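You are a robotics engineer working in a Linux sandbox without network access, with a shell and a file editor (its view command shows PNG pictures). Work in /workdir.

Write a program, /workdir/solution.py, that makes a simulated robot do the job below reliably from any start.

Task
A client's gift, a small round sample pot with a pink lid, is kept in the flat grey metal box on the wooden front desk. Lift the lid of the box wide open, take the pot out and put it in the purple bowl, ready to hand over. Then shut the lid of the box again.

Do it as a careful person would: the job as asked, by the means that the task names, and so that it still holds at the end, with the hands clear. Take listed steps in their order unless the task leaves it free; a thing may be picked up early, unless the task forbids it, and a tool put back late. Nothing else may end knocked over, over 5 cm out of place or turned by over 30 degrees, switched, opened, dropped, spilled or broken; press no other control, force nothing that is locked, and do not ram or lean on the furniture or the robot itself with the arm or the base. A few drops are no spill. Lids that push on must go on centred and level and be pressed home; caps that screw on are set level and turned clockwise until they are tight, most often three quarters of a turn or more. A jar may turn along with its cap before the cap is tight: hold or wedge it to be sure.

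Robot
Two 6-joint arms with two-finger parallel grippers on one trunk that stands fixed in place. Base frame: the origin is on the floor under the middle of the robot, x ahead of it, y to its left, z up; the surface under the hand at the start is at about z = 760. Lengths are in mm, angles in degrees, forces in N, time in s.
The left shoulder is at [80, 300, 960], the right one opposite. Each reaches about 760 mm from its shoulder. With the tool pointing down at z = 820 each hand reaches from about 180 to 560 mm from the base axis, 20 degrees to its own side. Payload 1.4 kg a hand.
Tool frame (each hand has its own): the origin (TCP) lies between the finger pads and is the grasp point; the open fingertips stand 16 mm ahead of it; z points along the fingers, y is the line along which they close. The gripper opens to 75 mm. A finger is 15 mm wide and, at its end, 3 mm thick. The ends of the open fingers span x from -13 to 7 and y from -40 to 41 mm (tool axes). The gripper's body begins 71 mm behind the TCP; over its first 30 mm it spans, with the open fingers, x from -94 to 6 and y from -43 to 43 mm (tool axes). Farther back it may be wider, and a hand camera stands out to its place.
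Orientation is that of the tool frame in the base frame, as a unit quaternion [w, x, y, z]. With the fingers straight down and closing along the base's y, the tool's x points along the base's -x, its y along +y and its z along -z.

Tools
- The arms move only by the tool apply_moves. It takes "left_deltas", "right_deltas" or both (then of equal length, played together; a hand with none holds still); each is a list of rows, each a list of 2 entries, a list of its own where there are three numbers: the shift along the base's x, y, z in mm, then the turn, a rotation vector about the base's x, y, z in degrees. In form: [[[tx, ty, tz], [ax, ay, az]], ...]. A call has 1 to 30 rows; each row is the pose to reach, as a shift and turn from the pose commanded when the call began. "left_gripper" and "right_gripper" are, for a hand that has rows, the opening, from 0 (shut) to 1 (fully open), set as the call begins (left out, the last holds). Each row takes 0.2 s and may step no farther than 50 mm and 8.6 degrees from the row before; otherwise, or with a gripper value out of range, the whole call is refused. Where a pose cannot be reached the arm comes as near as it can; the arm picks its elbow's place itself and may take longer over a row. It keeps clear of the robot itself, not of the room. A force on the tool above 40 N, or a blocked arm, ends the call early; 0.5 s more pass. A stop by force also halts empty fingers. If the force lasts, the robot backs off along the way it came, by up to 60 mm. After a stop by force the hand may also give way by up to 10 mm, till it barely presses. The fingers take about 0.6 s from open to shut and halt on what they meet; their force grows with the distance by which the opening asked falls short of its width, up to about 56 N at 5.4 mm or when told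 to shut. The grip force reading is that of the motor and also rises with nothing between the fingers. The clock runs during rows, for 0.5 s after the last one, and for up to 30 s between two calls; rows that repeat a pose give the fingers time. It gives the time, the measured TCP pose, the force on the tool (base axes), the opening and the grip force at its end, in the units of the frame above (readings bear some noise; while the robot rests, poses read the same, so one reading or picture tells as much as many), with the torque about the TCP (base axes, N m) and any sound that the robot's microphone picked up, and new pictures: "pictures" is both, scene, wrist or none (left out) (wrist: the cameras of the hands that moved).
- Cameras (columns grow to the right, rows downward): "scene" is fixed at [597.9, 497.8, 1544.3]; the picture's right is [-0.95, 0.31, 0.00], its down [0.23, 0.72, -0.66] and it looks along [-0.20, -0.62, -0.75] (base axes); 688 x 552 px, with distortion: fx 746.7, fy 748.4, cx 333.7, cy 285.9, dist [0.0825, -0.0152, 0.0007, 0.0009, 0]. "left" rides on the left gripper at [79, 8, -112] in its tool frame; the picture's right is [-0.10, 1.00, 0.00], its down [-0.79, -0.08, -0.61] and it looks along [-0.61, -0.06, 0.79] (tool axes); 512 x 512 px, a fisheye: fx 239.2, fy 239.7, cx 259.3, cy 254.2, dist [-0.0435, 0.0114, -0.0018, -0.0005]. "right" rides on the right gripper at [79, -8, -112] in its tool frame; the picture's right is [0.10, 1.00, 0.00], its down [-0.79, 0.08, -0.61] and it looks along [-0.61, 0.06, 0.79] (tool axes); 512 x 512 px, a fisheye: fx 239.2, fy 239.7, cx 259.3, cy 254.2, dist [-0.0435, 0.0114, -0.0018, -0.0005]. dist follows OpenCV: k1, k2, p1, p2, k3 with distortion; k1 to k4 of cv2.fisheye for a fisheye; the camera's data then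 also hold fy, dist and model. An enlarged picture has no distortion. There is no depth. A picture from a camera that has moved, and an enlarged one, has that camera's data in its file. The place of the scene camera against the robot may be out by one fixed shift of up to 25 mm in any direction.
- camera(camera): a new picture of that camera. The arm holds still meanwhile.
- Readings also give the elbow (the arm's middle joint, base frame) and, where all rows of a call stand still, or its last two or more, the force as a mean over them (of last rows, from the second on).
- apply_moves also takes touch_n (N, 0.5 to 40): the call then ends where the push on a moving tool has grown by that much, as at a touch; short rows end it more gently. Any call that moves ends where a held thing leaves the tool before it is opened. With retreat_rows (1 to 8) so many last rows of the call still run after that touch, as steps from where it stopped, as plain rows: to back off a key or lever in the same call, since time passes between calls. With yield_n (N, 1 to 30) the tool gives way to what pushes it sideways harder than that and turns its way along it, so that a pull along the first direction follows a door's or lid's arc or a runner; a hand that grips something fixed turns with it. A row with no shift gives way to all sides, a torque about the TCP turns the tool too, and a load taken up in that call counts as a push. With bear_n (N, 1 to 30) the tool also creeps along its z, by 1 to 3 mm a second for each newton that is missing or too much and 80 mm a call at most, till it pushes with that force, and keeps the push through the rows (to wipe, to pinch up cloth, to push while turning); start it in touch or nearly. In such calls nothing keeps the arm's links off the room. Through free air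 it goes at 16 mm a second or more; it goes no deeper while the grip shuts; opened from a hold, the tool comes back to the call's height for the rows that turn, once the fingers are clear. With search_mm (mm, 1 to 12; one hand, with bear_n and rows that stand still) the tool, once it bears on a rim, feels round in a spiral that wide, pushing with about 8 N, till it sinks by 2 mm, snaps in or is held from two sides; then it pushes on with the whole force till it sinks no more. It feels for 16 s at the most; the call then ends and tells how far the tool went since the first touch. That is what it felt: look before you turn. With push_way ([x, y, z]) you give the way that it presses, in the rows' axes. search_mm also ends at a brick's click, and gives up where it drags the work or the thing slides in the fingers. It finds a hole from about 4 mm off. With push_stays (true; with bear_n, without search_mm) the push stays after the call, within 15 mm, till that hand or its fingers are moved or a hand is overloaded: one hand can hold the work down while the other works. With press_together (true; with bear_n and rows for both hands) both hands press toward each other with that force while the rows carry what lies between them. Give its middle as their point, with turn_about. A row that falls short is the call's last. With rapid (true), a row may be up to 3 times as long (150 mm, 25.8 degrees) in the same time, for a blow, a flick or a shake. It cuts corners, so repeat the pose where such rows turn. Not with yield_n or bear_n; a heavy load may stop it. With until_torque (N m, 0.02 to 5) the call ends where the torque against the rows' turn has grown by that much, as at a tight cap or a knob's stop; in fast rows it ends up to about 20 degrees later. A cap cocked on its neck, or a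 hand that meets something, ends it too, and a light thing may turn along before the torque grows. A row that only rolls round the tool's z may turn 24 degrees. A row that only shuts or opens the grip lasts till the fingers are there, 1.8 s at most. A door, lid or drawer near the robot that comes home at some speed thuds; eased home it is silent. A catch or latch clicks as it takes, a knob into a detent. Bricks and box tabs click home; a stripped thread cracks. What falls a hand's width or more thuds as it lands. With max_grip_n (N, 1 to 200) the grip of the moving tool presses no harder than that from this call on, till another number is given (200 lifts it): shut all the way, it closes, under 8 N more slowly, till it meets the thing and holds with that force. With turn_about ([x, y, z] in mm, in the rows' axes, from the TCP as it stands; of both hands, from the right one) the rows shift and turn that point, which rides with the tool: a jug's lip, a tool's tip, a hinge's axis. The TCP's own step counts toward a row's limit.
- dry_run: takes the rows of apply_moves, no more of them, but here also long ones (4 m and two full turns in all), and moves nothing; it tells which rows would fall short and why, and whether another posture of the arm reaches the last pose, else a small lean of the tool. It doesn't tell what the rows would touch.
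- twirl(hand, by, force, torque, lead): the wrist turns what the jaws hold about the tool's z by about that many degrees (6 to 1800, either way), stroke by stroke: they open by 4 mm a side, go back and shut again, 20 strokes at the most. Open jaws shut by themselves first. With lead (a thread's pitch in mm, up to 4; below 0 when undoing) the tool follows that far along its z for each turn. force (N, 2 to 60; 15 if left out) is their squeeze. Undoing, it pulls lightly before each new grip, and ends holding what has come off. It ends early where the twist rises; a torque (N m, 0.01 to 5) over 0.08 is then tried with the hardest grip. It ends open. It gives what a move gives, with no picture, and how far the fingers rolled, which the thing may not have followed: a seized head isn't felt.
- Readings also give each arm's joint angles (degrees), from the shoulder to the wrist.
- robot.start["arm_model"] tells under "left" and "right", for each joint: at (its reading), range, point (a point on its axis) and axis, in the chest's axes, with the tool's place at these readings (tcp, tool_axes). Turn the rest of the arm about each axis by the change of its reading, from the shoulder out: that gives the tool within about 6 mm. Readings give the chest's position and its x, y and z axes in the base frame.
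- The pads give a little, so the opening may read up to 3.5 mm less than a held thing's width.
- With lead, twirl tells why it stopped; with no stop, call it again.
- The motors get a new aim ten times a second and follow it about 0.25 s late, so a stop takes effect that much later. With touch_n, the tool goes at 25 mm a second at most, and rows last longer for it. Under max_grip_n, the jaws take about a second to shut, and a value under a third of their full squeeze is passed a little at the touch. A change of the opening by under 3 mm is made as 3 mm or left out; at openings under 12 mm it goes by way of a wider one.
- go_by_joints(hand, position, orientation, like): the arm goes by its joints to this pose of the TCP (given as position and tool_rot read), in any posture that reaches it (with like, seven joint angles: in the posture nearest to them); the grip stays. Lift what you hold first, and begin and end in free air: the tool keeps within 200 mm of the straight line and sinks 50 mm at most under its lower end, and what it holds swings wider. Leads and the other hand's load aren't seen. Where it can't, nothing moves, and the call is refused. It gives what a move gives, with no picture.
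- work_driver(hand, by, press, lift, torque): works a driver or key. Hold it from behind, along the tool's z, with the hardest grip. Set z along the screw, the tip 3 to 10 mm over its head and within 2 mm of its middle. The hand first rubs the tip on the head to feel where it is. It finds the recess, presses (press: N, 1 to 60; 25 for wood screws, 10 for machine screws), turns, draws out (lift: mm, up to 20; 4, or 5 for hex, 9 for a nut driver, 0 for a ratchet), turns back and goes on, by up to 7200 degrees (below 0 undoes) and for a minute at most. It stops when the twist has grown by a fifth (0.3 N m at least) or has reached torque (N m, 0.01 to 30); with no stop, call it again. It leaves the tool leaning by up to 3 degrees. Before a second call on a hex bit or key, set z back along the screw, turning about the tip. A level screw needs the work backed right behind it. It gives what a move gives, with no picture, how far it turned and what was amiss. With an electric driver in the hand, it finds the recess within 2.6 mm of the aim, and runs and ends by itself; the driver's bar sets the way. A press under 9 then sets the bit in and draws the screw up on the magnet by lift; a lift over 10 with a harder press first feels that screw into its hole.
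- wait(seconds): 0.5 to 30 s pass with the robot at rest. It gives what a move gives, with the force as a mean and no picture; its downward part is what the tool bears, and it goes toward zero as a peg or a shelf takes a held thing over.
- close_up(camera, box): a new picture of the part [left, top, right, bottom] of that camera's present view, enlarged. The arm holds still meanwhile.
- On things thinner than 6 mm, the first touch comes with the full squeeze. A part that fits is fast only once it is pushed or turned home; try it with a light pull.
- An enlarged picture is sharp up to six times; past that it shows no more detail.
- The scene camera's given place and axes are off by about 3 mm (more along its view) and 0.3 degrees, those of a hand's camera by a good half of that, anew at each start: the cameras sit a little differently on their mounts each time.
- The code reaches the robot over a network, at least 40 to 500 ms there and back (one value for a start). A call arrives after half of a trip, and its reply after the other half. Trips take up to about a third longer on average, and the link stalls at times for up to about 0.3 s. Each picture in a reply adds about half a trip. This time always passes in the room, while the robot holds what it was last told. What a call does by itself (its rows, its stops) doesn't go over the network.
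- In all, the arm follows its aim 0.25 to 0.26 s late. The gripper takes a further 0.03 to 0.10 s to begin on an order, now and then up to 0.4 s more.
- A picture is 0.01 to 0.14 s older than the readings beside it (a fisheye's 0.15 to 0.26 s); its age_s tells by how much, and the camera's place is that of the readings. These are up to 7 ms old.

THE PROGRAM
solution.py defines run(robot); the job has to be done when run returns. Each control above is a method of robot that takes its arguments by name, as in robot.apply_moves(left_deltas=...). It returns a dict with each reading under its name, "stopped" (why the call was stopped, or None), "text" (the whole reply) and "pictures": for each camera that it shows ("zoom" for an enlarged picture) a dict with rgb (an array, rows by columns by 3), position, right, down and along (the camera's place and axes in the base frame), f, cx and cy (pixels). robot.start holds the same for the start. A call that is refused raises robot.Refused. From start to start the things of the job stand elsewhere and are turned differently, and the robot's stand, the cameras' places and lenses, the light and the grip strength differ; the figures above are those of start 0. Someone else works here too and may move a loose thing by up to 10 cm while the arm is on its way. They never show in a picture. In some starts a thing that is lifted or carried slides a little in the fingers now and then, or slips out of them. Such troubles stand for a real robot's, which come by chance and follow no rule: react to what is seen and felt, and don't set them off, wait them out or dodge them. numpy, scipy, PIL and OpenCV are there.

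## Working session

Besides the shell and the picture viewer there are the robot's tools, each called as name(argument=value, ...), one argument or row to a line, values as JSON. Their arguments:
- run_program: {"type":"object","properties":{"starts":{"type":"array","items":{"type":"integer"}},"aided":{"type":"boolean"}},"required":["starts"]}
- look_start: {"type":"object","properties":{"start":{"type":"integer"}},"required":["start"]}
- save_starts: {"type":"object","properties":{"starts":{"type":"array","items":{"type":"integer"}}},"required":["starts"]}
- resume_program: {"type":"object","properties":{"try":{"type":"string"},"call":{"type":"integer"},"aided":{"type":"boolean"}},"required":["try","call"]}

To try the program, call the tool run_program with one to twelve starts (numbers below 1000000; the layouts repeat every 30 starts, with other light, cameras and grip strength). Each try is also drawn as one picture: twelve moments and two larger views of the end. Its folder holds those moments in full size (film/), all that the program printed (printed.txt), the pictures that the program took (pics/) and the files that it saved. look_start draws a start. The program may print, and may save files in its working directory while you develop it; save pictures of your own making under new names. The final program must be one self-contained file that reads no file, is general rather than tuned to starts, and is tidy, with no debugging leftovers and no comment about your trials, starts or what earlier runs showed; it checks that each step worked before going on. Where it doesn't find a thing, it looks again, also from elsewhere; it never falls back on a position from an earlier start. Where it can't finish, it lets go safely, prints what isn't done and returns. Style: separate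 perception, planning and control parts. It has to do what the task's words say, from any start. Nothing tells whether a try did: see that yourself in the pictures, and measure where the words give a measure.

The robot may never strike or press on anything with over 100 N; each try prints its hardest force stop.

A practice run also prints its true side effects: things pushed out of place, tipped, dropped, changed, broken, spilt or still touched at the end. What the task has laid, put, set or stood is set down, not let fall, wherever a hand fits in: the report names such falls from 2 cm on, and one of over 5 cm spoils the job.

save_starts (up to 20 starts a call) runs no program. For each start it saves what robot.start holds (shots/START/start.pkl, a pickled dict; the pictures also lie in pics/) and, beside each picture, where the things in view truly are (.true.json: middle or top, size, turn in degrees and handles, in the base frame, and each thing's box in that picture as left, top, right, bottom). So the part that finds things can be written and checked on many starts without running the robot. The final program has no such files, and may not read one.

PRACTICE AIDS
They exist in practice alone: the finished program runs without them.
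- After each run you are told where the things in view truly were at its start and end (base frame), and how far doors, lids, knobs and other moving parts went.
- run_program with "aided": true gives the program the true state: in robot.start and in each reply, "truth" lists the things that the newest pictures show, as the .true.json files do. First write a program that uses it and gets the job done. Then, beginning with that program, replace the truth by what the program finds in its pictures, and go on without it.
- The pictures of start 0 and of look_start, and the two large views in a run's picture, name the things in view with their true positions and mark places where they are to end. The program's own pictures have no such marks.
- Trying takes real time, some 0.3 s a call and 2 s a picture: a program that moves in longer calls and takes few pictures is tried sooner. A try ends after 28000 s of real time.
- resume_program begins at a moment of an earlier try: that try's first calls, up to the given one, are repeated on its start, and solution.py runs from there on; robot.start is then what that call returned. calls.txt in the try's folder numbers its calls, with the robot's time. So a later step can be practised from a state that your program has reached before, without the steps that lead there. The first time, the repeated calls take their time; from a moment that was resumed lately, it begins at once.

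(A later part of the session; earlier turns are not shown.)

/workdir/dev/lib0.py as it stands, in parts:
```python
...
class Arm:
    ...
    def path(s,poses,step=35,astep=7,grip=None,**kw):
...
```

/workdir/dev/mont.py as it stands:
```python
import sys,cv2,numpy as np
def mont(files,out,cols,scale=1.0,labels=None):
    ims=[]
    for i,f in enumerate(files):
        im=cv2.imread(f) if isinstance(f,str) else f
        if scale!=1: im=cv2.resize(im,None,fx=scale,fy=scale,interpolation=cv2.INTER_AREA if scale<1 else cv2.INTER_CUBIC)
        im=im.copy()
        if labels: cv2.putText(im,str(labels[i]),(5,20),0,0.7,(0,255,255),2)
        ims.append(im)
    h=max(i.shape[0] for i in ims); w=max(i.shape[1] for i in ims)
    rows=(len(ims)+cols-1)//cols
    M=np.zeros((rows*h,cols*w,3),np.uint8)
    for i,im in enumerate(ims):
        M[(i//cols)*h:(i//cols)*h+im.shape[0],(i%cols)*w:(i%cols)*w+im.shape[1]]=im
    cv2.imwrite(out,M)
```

run_program(
  starts=[1,2,8,10,14],
  aided=true,
)

```text
start 1: the program ran to its end; ended at 18 s after 9 calls; force stops 0; side effects: none; picture: runs/006_start1/film.png
truly, at the start (base frame, mm): cash box lid middle [528.0, 121.0, 836.0], turned to -0.0 degrees (shut 0.0, open 105.0); mask bowl middle [447.0, -90.0, 788.0], turned 142.0 degrees; gift card middle [420.0, -310.0, 760.0], turned -100.0 degrees; body tape measure middle [416.0, 350.0, 768.0], turned -180.0 degrees; tube of hand cream middle [520.0, 350.0, 825.0], turned -100.0 degrees; cash box middle [530.0, 121.0, 786.0], turned -90.0 degrees; receipt printer feed button middle [649.0, -325.0, 891.0], slid to -0.0 (shut 0.0, open 2.0); card reader middle [534.0, 88.0, 804.0], turned 180.0 degrees; dust cloth middle [462.0, 548.0, 763.0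], its own corners [[372.0, 660.0, 763.0], [349.0, 464.0, 764.0], [546.0, 440.0, 764.0], [569.0, 636.0, 764.0]], 100% lying open; receipt printer middle [720.0, -280.0, 824.0], turned -90.0 degrees; front desk left top drawer middle [490.0, 490.0, 621.0], slid to 0.0 (shut 0.0, open 343.0); aroma diffuser power switch middle [625.0, -546.0, 786.0], turned to -7.0 degrees (shut -7.0, open 7.0); receipt printer paper lid middle [745.0, -280.0, 879.0], turned to -0.0 degrees (shut 0.0, open 95.0); aroma diffuser lid middle [703.0, -520.0, 879.0], turned to -0.0 degrees (shut 0.0, open 100.0); aroma diffuser middle [696.0, -520.0, 815.0], turned -90.0 degrees; tissue box middle [770.0, 320.0, 796.0], turned -88.0 degrees
truly, at the end (base frame, mm): cash box lid middle [528.0, 121.0, 836.0], turned to -0.0 degrees (shut 0.0, open 105.0); mask bowl middle [447.0, -90.0, 788.0], turned 142.0 degrees; gift card middle [420.0, -310.0, 760.0], turned -100.0 degrees; card reader middle [534.0, 88.0, 804.0], turned 180.0 degrees; cash box middle [530.0, 121.0, 786.0], turned -90.0 degrees; receipt printer middle [720.0, -280.0, 824.0], turned -90.0 degrees; aroma diffuser power switch middle [625.0, -546.0, 786.0], turned to -7.0 degrees (shut -7.0, open 7.0); receipt printer paper lid middle [745.0, -280.0, 879.0], turned to -0.0 degrees (shut 0.0, open 95.0); aroma diffuser lid middle [703.0, -520.0, 879.0], turned to -0.0 degrees (shut 0.0, open 100.0); aroma diffuser middle [696.0, -520.0, 815.0], turned -90.0 degrees; tube of hand cream middle [733.0, -55.0, 1225.0], turned -94.0 degrees; jar of clay mask middle [747.0, 97.0, 1185.0], turned -103.0 degrees; tube of hand cream middle [785.0, -56.0, 1225.0], turned -92.0 degrees; lid of the jar of clay mask middle [747.0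, 97.0, 1208.0], turned -103.0 degrees; tube of hand cream middle [784.0, -123.0, 1225.0], turned -90.0 degrees
truly, parts that move: cash box lid turns from 0 (shut) to 105 (open) degrees: -0 at the start, -0 to -0 on the way, -0 at the end; receipt printer feed button slides from 0 (shut) to 2 (open) mm: -0 at the start, -0 to -0 on the way, -0 at the end; front desk left top drawer slides from 0 (shut) to 343 (open) mm: 0 at the start, 0 to 0 on the way, 0 at the end; aroma diffuser power switch turns from -7 (shut) to 7 (open) degrees: -7 at the start, -7 to -7 on the way, -7 at the end; receipt printer paper lid turns from 0 (shut) to 95 (open) degrees: -0 at the start, -0 to -0 on the way, -0 at the end; aroma diffuser lid turns from 0 (shut) to 100 (open) degrees: -0 at the start, -0 to -0 on the way, -0 at the end; front desk right top drawer slides from 0 (shut) to 343 (open) mm: 0 at the start, 0 to 0 on the way, 0 at the end

start 2: the program ran to its end; ended at 17 s after 9 calls; force stops 0; side effects: none; picture: runs/006_start2/film.png
truly, at the start (base frame, mm): cash box lid middle [478.0, 121.0, 836.0], turned to -0.0 degrees (shut 0.0, open 105.0); mask bowl middle [406.0, -194.0, 788.0], turned 27.0 degrees; tube of hand cream middle [470.0, 350.0, 825.0], turned -100.0 degrees; gift card middle [370.0, -310.0, 760.0], turned -100.0 degrees; body tape measure middle [366.0, 350.0, 768.0], turned -180.0 degrees; receipt printer feed button middle [599.0, -325.0, 891.0], slid to -0.0 (shut 0.0, open 2.0); cash box middle [480.0, 121.0, 786.0], turned -90.0 degrees; card reader middle [484.0, 88.0, 804.0], turned 180.0 degrees; dust cloth middle [412.0, 548.0, 763.0], its own corners [[322.0, 660.0, 763.0], [299.0, 464.0, 764.0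], [496.0, 440.0, 764.0], [519.0, 636.0, 764.0]], 100% lying open; receipt printer middle [670.0, -280.0, 824.0], turned -90.0 degrees; receipt printer paper lid middle [695.0, -280.0, 879.0], turned to -0.0 degrees (shut 0.0, open 95.0); aroma diffuser power switch middle [575.0, -546.0, 786.0], turned to -7.0 degrees (shut -7.0, open 7.0); aroma diffuser lid middle [653.0, -520.0, 879.0], turned to -0.0 degrees (shut 0.0, open 100.0); aroma diffuser middle [646.0, -520.0, 815.0], turned -90.0 degrees; tissue box middle [720.0, 320.0, 796.0], turned -88.0 degrees
truly, at the end (base frame, mm): cash box lid middle [478.0, 121.0, 836.0], turned to -0.0 degrees (shut 0.0, open 105.0); mask bowl middle [406.0, -194.0, 788.0], turned 27.0 degrees; gift card middle [370.0, -310.0, 760.0], turned -100.0 degrees; receipt printer feed button middle [599.0, -325.0, 891.0], slid to -0.0 (shut 0.0, open 2.0); card reader middle [484.0, 88.0, 804.0], turned 180.0 degrees; receipt printer middle [670.0, -280.0, 824.0], turned -90.0 degrees; cash box middle [480.0, 121.0, 786.0], turned -90.0 degrees; receipt printer paper lid middle [695.0, -280.0, 879.0], turned to -0.0 degrees (shut 0.0, open 95.0); aroma diffuser power switch middle [575.0, -546.0, 786.0], turned to -7.0 degrees (shut -7.0, open 7.0); aroma diffuser lid middle [653.0, -520.0, 879.0], turned to -0.0 degrees (shut 0.0, open 100.0); aroma diffuser middle [646.0, -520.0, 815.0], turned -90.0 degrees; tube of hand cream middle [683.0, -55.0, 1225.0], turned -94.0 degrees; jar of clay mask middle [697.0, 97.0, 1185.0], turned -103.0 degrees; tube of hand cream middle [735.0, -56.0, 1225.0], turned -92.0 degrees; tube of hand cream middle [734.0, -123.0, 1225.0], turned -90.0 degrees; lid of the jar of clay mask middle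 [697.0, 97.0, 1208.0], turned -103.0 degrees
truly, parts that move: cash box lid turns from 0 (shut) to 105 (open) degrees: -0 at the start, -0 to -0 on the way, -0 at the end; receipt printer feed button slides from 0 (shut) to 2 (open) mm: -0 at the start, -0 to -0 on the way, -0 at the end; receipt printer paper lid turns from 0 (shut) to 95 (open) degrees: -0 at the start, -0 to -0 on the way, -0 at the end; aroma diffuser power switch turns from -7 (shut) to 7 (open) degrees: -7 at the start, -7 to -7 on the way, -7 at the end; aroma diffuser lid turns from 0 (shut) to 100 (open) degrees: -0 at the start, -0 to -0 on the way, -0 at the end; front desk right top drawer slides from 0 (shut) to 343 (open) mm: 0 at the start, 0 to 0 on the way, 0 at the end
left t 17.4 cmd [430. -60. 960.] err [ 2.3 -0.4 10.2] rot [-1.  -1.4  0.5] F [-0.6, 1.2, 1.9] gap 74.4 None

start 8: the program ran to its end; ended at 19 s after 9 calls; force stops 0; side effects: none; picture: runs/006_start8/film.png
truly, at the start (base frame, mm): cash box lid middle [478.0, 171.0, 836.0], turned to -0.0 degrees (shut 0.0, open 105.0); mask bowl middle [380.0, -139.0, 788.0], turned -57.0 degrees; gift card middle [370.0, -260.0, 760.0], turned -100.0 degrees; tube of hand cream middle [470.0, 400.0, 825.0], turned -100.0 degrees; body tape measure middle [366.0, 400.0, 768.0], turned -180.0 degrees; cash box middle [480.0, 171.0, 786.0], turned -90.0 degrees; receipt printer feed button middle [599.0, -275.0, 891.0], slid to -0.0 (shut 0.0, open 2.0); card reader middle [484.0, 138.0, 804.0], turned 180.0 degrees; aroma diffuser power switch middle [575.0, -496.0, 786.0], turned to -7.0 degrees (shut -7.0, open 7.0); front desk right top drawer middle [440.0, -400.0, 621.0], slid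 to 0.0 (shut 0.0, open 343.0); receipt printer middle [670.0, -230.0, 824.0], turned -90.0 degrees; receipt printer paper lid middle [695.0, -230.0, 879.0], turned to -0.0 degrees (shut 0.0, open 95.0); aroma diffuser lid middle [653.0, -470.0, 879.0], turned to -0.0 degrees (shut 0.0, open 100.0); aroma diffuser middle [646.0, -470.0, 815.0], turned -90.0 degrees; dust cloth middle [412.0, 598.0, 763.0], its own corners [[322.0, 710.0, 763.0], [299.0, 514.0, 764.0], [496.0, 490.0, 764.0], [519.0, 686.0, 764.0]], 100% lying open; tissue box middle [720.0, 370.0, 796.0], turned -88.0 degrees
truly, at the end (base frame, mm): cash box lid middle [478.0, 171.0, 836.0], turned to -0.0 degrees (shut 0.0, open 105.0); mask bowl middle [380.0, -139.0, 788.0], turned -57.0 degrees; gift card middle [370.0, -260.0, 760.0], turned -100.0 degrees; receipt printer feed button middle [599.0, -275.0, 891.0], slid to -0.0 (shut 0.0, open 2.0); card reader middle [484.0, 138.0, 804.0], turned 180.0 degrees; aroma diffuser power switch middle [575.0, -496.0, 786.0], turned to -7.0 degrees (shut -7.0, open 7.0); front desk right top drawer middle [440.0, -400.0, 621.0], slid to 0.0 (shut 0.0, open 343.0); receipt printer middle [670.0, -230.0, 824.0], turned -90.0 degrees; cash box middle [480.0, 171.0, 786.0], turned -90.0 degrees; receipt printer paper lid middle [695.0, -230.0, 879.0], turned to -0.0 degrees (shut 0.0, open 95.0); aroma diffuser lid middle [653.0, -470.0, 879.0], turned to -0.0 degrees (shut 0.0, open 100.0); aroma diffuser middle [646.0, -470.0, 815.0], turned -90.0 degrees; tube of hand cream middle [683.0, -5.0, 1225.0], turned -94.0 degrees; tube of sun cream middle [682.0, -156.0, 1225.0], turned -92.0 degrees; tube of hand cream middle [734.0, -73.0, 1225.0],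 turned -90.0 degrees; tube of hand cream middle [735.0, -6.0, 1225.0], turned -92.0 degrees
truly, parts that move: cash box lid turns from 0 (shut) to 105 (open) degrees: -0 at the start, -0 to -0 on the way, -0 at the end; receipt printer feed button slides from 0 (shut) to 2 (open) mm: -0 at the start, -0 to -0 on the way, -0 at the end; aroma diffuser power switch turns from -7 (shut) to 7 (open) degrees: -7 at the start, -7 to -7 on the way, -7 at the end; front desk right top drawer slides from 0 (shut) to 343 (open) mm: 0 at the start, 0 to 0 on the way, 0 at the end; receipt printer paper lid turns from 0 (shut) to 95 (open) degrees: -0 at the start, -0 to -0 on the way, -0 at the end; aroma diffuser lid turns from 0 (shut) to 100 (open) degrees: -0 at the start, -0 to -0 on the way, -0 at the end

start 10: the program ran to its end; ended at 18 s after 9 calls; force stops 0; side effects: none; picture: runs/006_start10/film.png
truly, at the start (base frame, mm): cash box lid middle [578.0, 71.0, 836.0], turned to -0.0 degrees (shut 0.0, open 105.0); mask bowl middle [556.0, -183.0, 788.0], turned 68.0 degrees; body tape measure middle [466.0, 300.0, 768.0], turned -180.0 degrees; gift card middle [470.0, -360.0, 760.0], turned -100.0 degrees; tube of hand cream middle [570.0, 300.0, 825.0], turned -100.0 degrees; dust cloth middle [512.0, 498.0, 763.0], its own corners [[422.0, 610.0, 763.0], [399.0, 414.0, 764.0], [596.0, 390.0, 764.0], [619.0, 586.0, 764.0]], 100% lying open; receipt printer feed button middle [699.0, -375.0, 891.0], slid to -0.0 (shut 0.0, open 2.0); cash box middle [580.0, 71.0, 786.0], turned -90.0 degrees; front desk left top drawer middle [540.0, 440.0, 621.0], slid to 0.0 (shut 0.0, open 343.0); card reader middle [584.0, 38.0, 804.0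], turned 180.0 degrees; front desk right top drawer middle [540.0, -500.0, 621.0], slid to 0.0 (shut 0.0, open 343.0); receipt printer middle [770.0, -330.0, 824.0], turned -90.0 degrees; receipt printer paper lid middle [795.0, -330.0, 879.0], turned to -0.0 degrees (shut 0.0, open 95.0); aroma diffuser power switch middle [675.0, -596.0, 786.0], turned to -7.0 degrees (shut -7.0, open 7.0); tissue box middle [820.0, 270.0, 796.0], turned -88.0 degrees; aroma diffuser lid middle [753.0, -570.0, 879.0], turned to -0.0 degrees (shut 0.0, open 100.0)
truly, at the end (base frame, mm): cash box lid middle [578.0, 71.0, 836.0], turned to -0.0 degrees (shut 0.0, open 105.0); mask bowl middle [556.0, -183.0, 788.0], turned 68.0 degrees; gift card middle [470.0, -360.0, 760.0], turned -100.0 degrees; card reader middle [584.0, 38.0, 804.0], turned 180.0 degrees; cash box middle [580.0, 71.0, 786.0], turned -90.0 degrees; receipt printer feed button middle [699.0, -375.0, 891.0], slid to -0.0 (shut 0.0, open 2.0); front desk right top drawer middle [540.0, -500.0, 621.0], slid to 0.0 (shut 0.0, open 343.0); receipt printer middle [770.0, -330.0, 824.0], turned -90.0 degrees; receipt printer paper lid middle [795.0, -330.0, 879.0], turned to -0.0 degrees (shut 0.0, open 95.0); aroma diffuser power switch middle [675.0, -596.0, 786.0], turned to -7.0 degrees (shut -7.0, open 7.0); body tape measure middle [466.0, 300.0, 768.0], turned -180.0 degrees; tube of hand cream middle [570.0, 300.0, 825.0], turned -100.0 degrees; tube of hand cream middle [783.0, -105.0, 1225.0], turned -94.0 degrees; jar of clay mask middle [797.0, 47.0, 1185.0], turned -103.0 degrees; aroma diffuser lid middle [753.0, -570.0, 879.0], turned to -0.0 degrees (shut 0.0, open 100.0); aroma diffuser middle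 [746.0, -570.0, 815.0], turned -90.0 degrees
truly, parts that move: cash box lid turns from 0 (shut) to 105 (open) degrees: -0 at the start, -0 to -0 on the way, -0 at the end; receipt printer feed button slides from 0 (shut) to 2 (open) mm: -0 at the start, -0 to -0 on the way, -0 at the end; front desk left top drawer slides from 0 (shut) to 343 (open) mm: 0 at the start, 0 to 0 on the way, 0 at the end; front desk right top drawer slides from 0 (shut) to 343 (open) mm: 0 at the start, 0 to 0 on the way, 0 at the end; receipt printer paper lid turns from 0 (shut) to 95 (open) degrees: -0 at the start, -0 to -0 on the way, -0 at the end; aroma diffuser power switch turns from -7 (shut) to 7 (open) degrees: -7 at the start, -7 to -7 on the way, -7 at the end; aroma diffuser lid turns from 0 (shut) to 100 (open) degrees: -0 at the start, -0 to -0 on the way, -0 at the end

start 14: the program ran to its end; ended at 18 s after 9 calls; force stops 0; side effects: none; picture: runs/006_start14/film.png
truly, at the start (base frame, mm): cash box lid middle [528.0, 121.0, 836.0], turned to -0.0 degrees (shut 0.0, open 105.0); mask bowl middle [542.0, -114.0, 788.0], turned -61.0 degrees; gift card middle [420.0, -310.0, 760.0], turned -100.0 degrees; body tape measure middle [416.0, 350.0, 768.0], turned -180.0 degrees; tube of hand cream middle [520.0, 350.0, 825.0], turned -100.0 degrees; cash box middle [530.0, 121.0, 786.0], turned -90.0 degrees; receipt printer feed button middle [649.0, -325.0, 891.0], slid to -0.0 (shut 0.0, open 2.0); card reader middle [534.0, 88.0, 804.0], turned 180.0 degrees; dust cloth middle [462.0, 548.0, 763.0], its own corners [[372.0, 660.0, 763.0], [349.0, 464.0, 764.0], [546.0, 440.0, 764.0], [569.0, 636.0, 764.0]], 100% lying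 open; front desk right top drawer middle [490.0, -450.0, 621.0], slid to 0.0 (shut 0.0, open 343.0); receipt printer middle [720.0, -280.0, 824.0], turned -90.0 degrees; front desk left top drawer middle [490.0, 490.0, 621.0], slid to 0.0 (shut 0.0, open 343.0); aroma diffuser power switch middle [625.0, -546.0, 786.0], turned to -7.0 degrees (shut -7.0, open 7.0); receipt printer paper lid middle [745.0, -280.0, 879.0], turned to -0.0 degrees (shut 0.0, open 95.0); aroma diffuser lid middle [703.0, -520.0, 879.0], turned to -0.0 degrees (shut 0.0, open 100.0); aroma diffuser middle [696.0, -520.0, 815.0], turned -90.0 degrees
truly, at the end (base frame, mm): cash box lid middle [528.0, 121.0, 836.0], turned to -0.0 degrees (shut 0.0, open 105.0); mask bowl middle [542.0, -114.0, 788.0], turned -61.0 degrees; gift card middle [420.0, -310.0, 760.0], turned -100.0 degrees; card reader middle [534.0, 88.0, 804.0], turned 180.0 degrees; cash box middle [530.0, 121.0, 786.0], turned -90.0 degrees; front desk right top drawer middle [490.0, -450.0, 621.0], slid to 0.0 (shut 0.0, open 343.0); receipt printer middle [720.0, -280.0, 824.0], turned -90.0 degrees; aroma diffuser power switch middle [625.0, -546.0, 786.0], turned to -7.0 degrees (shut -7.0, open 7.0); receipt printer paper lid middle [745.0, -280.0, 879.0], turned to -0.0 degrees (shut 0.0, open 95.0); aroma diffuser lid middle [703.0, -520.0, 879.0], turned to -0.0 degrees (shut 0.0, open 100.0); aroma diffuser middle [696.0, -520.0, 815.0], turned -90.0 degrees; tube of hand cream middle [733.0, -55.0, 1225.0], turned -94.0 degrees; jar of clay mask middle [747.0, 97.0, 1185.0], turned -103.0 degrees; lid of the jar of clay mask middle [747.0, 97.0, 1208.0], turned -103.0 degrees; tube of hand cream middle [785.0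, -56.0, 1225.0], turned -92.0 degrees; tube of hand cream middle [784.0, -123.0, 1225.0], turned -90.0 degrees
truly, parts that move: cash box lid turns from 0 (shut) to 105 (open) degrees: -0 at the start, -0 to -0 on the way, -0 at the end; receipt printer feed button slides from 0 (shut) to 2 (open) mm: -0 at the start, -0 to -0 on the way, -0 at the end; front desk right top drawer slides from 0 (shut) to 343 (open) mm: 0 at the start, 0 to 0 on the way, 0 at the end; front desk left top drawer slides from 0 (shut) to 343 (open) mm: 0 at the start, 0 to 0 on the way, 0 at the end; aroma diffuser power switch turns from -7 (shut) to 7 (open) degrees: -7 at the start, -7 to -7 on the way, -7 at the end; receipt printer paper lid turns from 0 (shut) to 95 (open) degrees: -0 at the start, -0 to -0 on the way, -0 at the end; aroma diffuser lid turns from 0 (shut) to 100 (open) degrees: -0 at the start, -0 to -0 on the way, -0 at the end
```

```bash
cd /workdir; python3 -c "
import sys,glob; sys.path.insert(0,'dev')
from mont import *
f=[x for s in (1,2,8,10,14) for x in [sorted(glob.glob(f'runs/006_start{s}/pics/*left.png'))[i] for i in (1,2,4,5,6)]]
mont(f,'dev/m1.png',5,0.72)
"
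```

```text
(no output)
```

View /workdir/dev/m1.png

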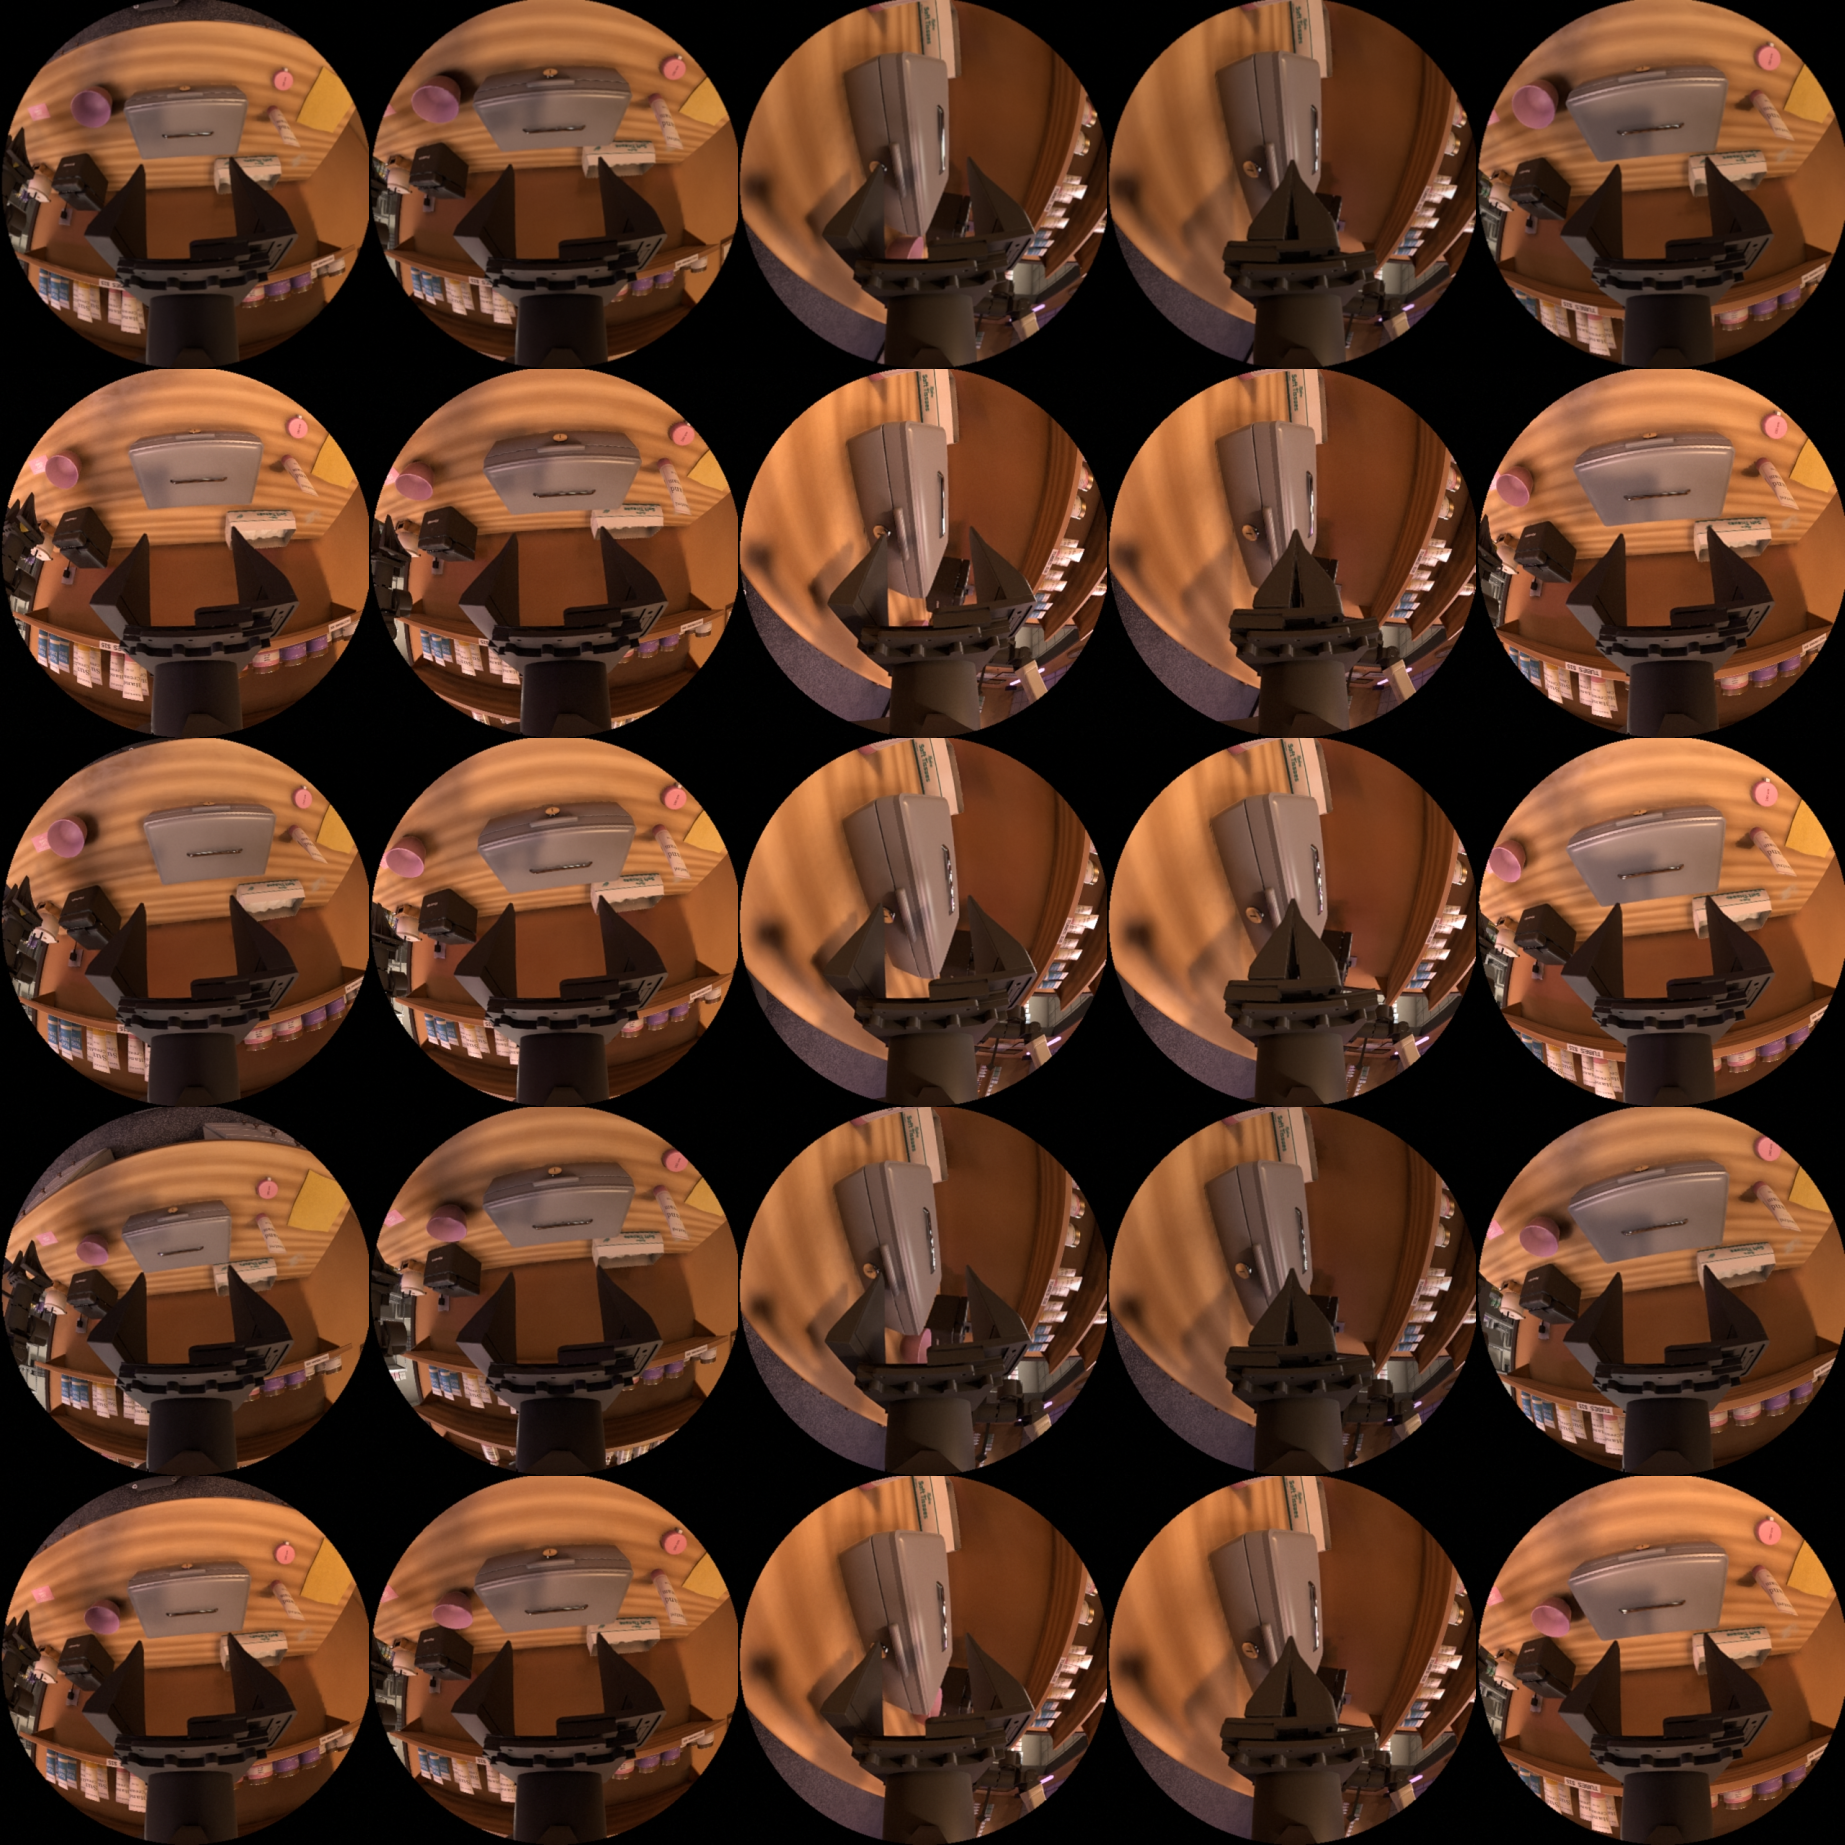

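```bash
cd /workdir; python3 -c "
import sys,glob; sys.path.insert(0,'dev')
from mont import *
ims=[]
for s,i in ((1,1),(10,1),(2,4),(10,4)):
    f=sorted(glob.glob(f'runs/006_start{s}/pics/*left.png'))[i]
    im=cv2.GaussianBlur(cv2.imread(f).astype(np.float32),(0,0),0.8)+4
    B,G,R=np.log(im).transpose(2,0,1)
    print(s,i,'wood',(R-G)[60,150:200].mean(),(G-B)[60,150:200].mean())
    for v,lo,hi in((R-G,0,.8),(G-B,-.2,.8),((R+G+B)/3,2.5,5.5)):
        ims.append(cv2.applyColorMap(np.clip((v-lo)/(hi-lo)*255,0,255).astype(np.uint8),cv2.COLORMAP_TURBO)[:400])
mont(ims,'dev/m1.png',3,1)
"
```

```text
1 1 wood 0.432919 0.34746677
10 1 wood 0.4091836 0.18870702
2 4 wood 0.5161097 0.6160767
10 4 wood 0.47862518 0.55410826
```

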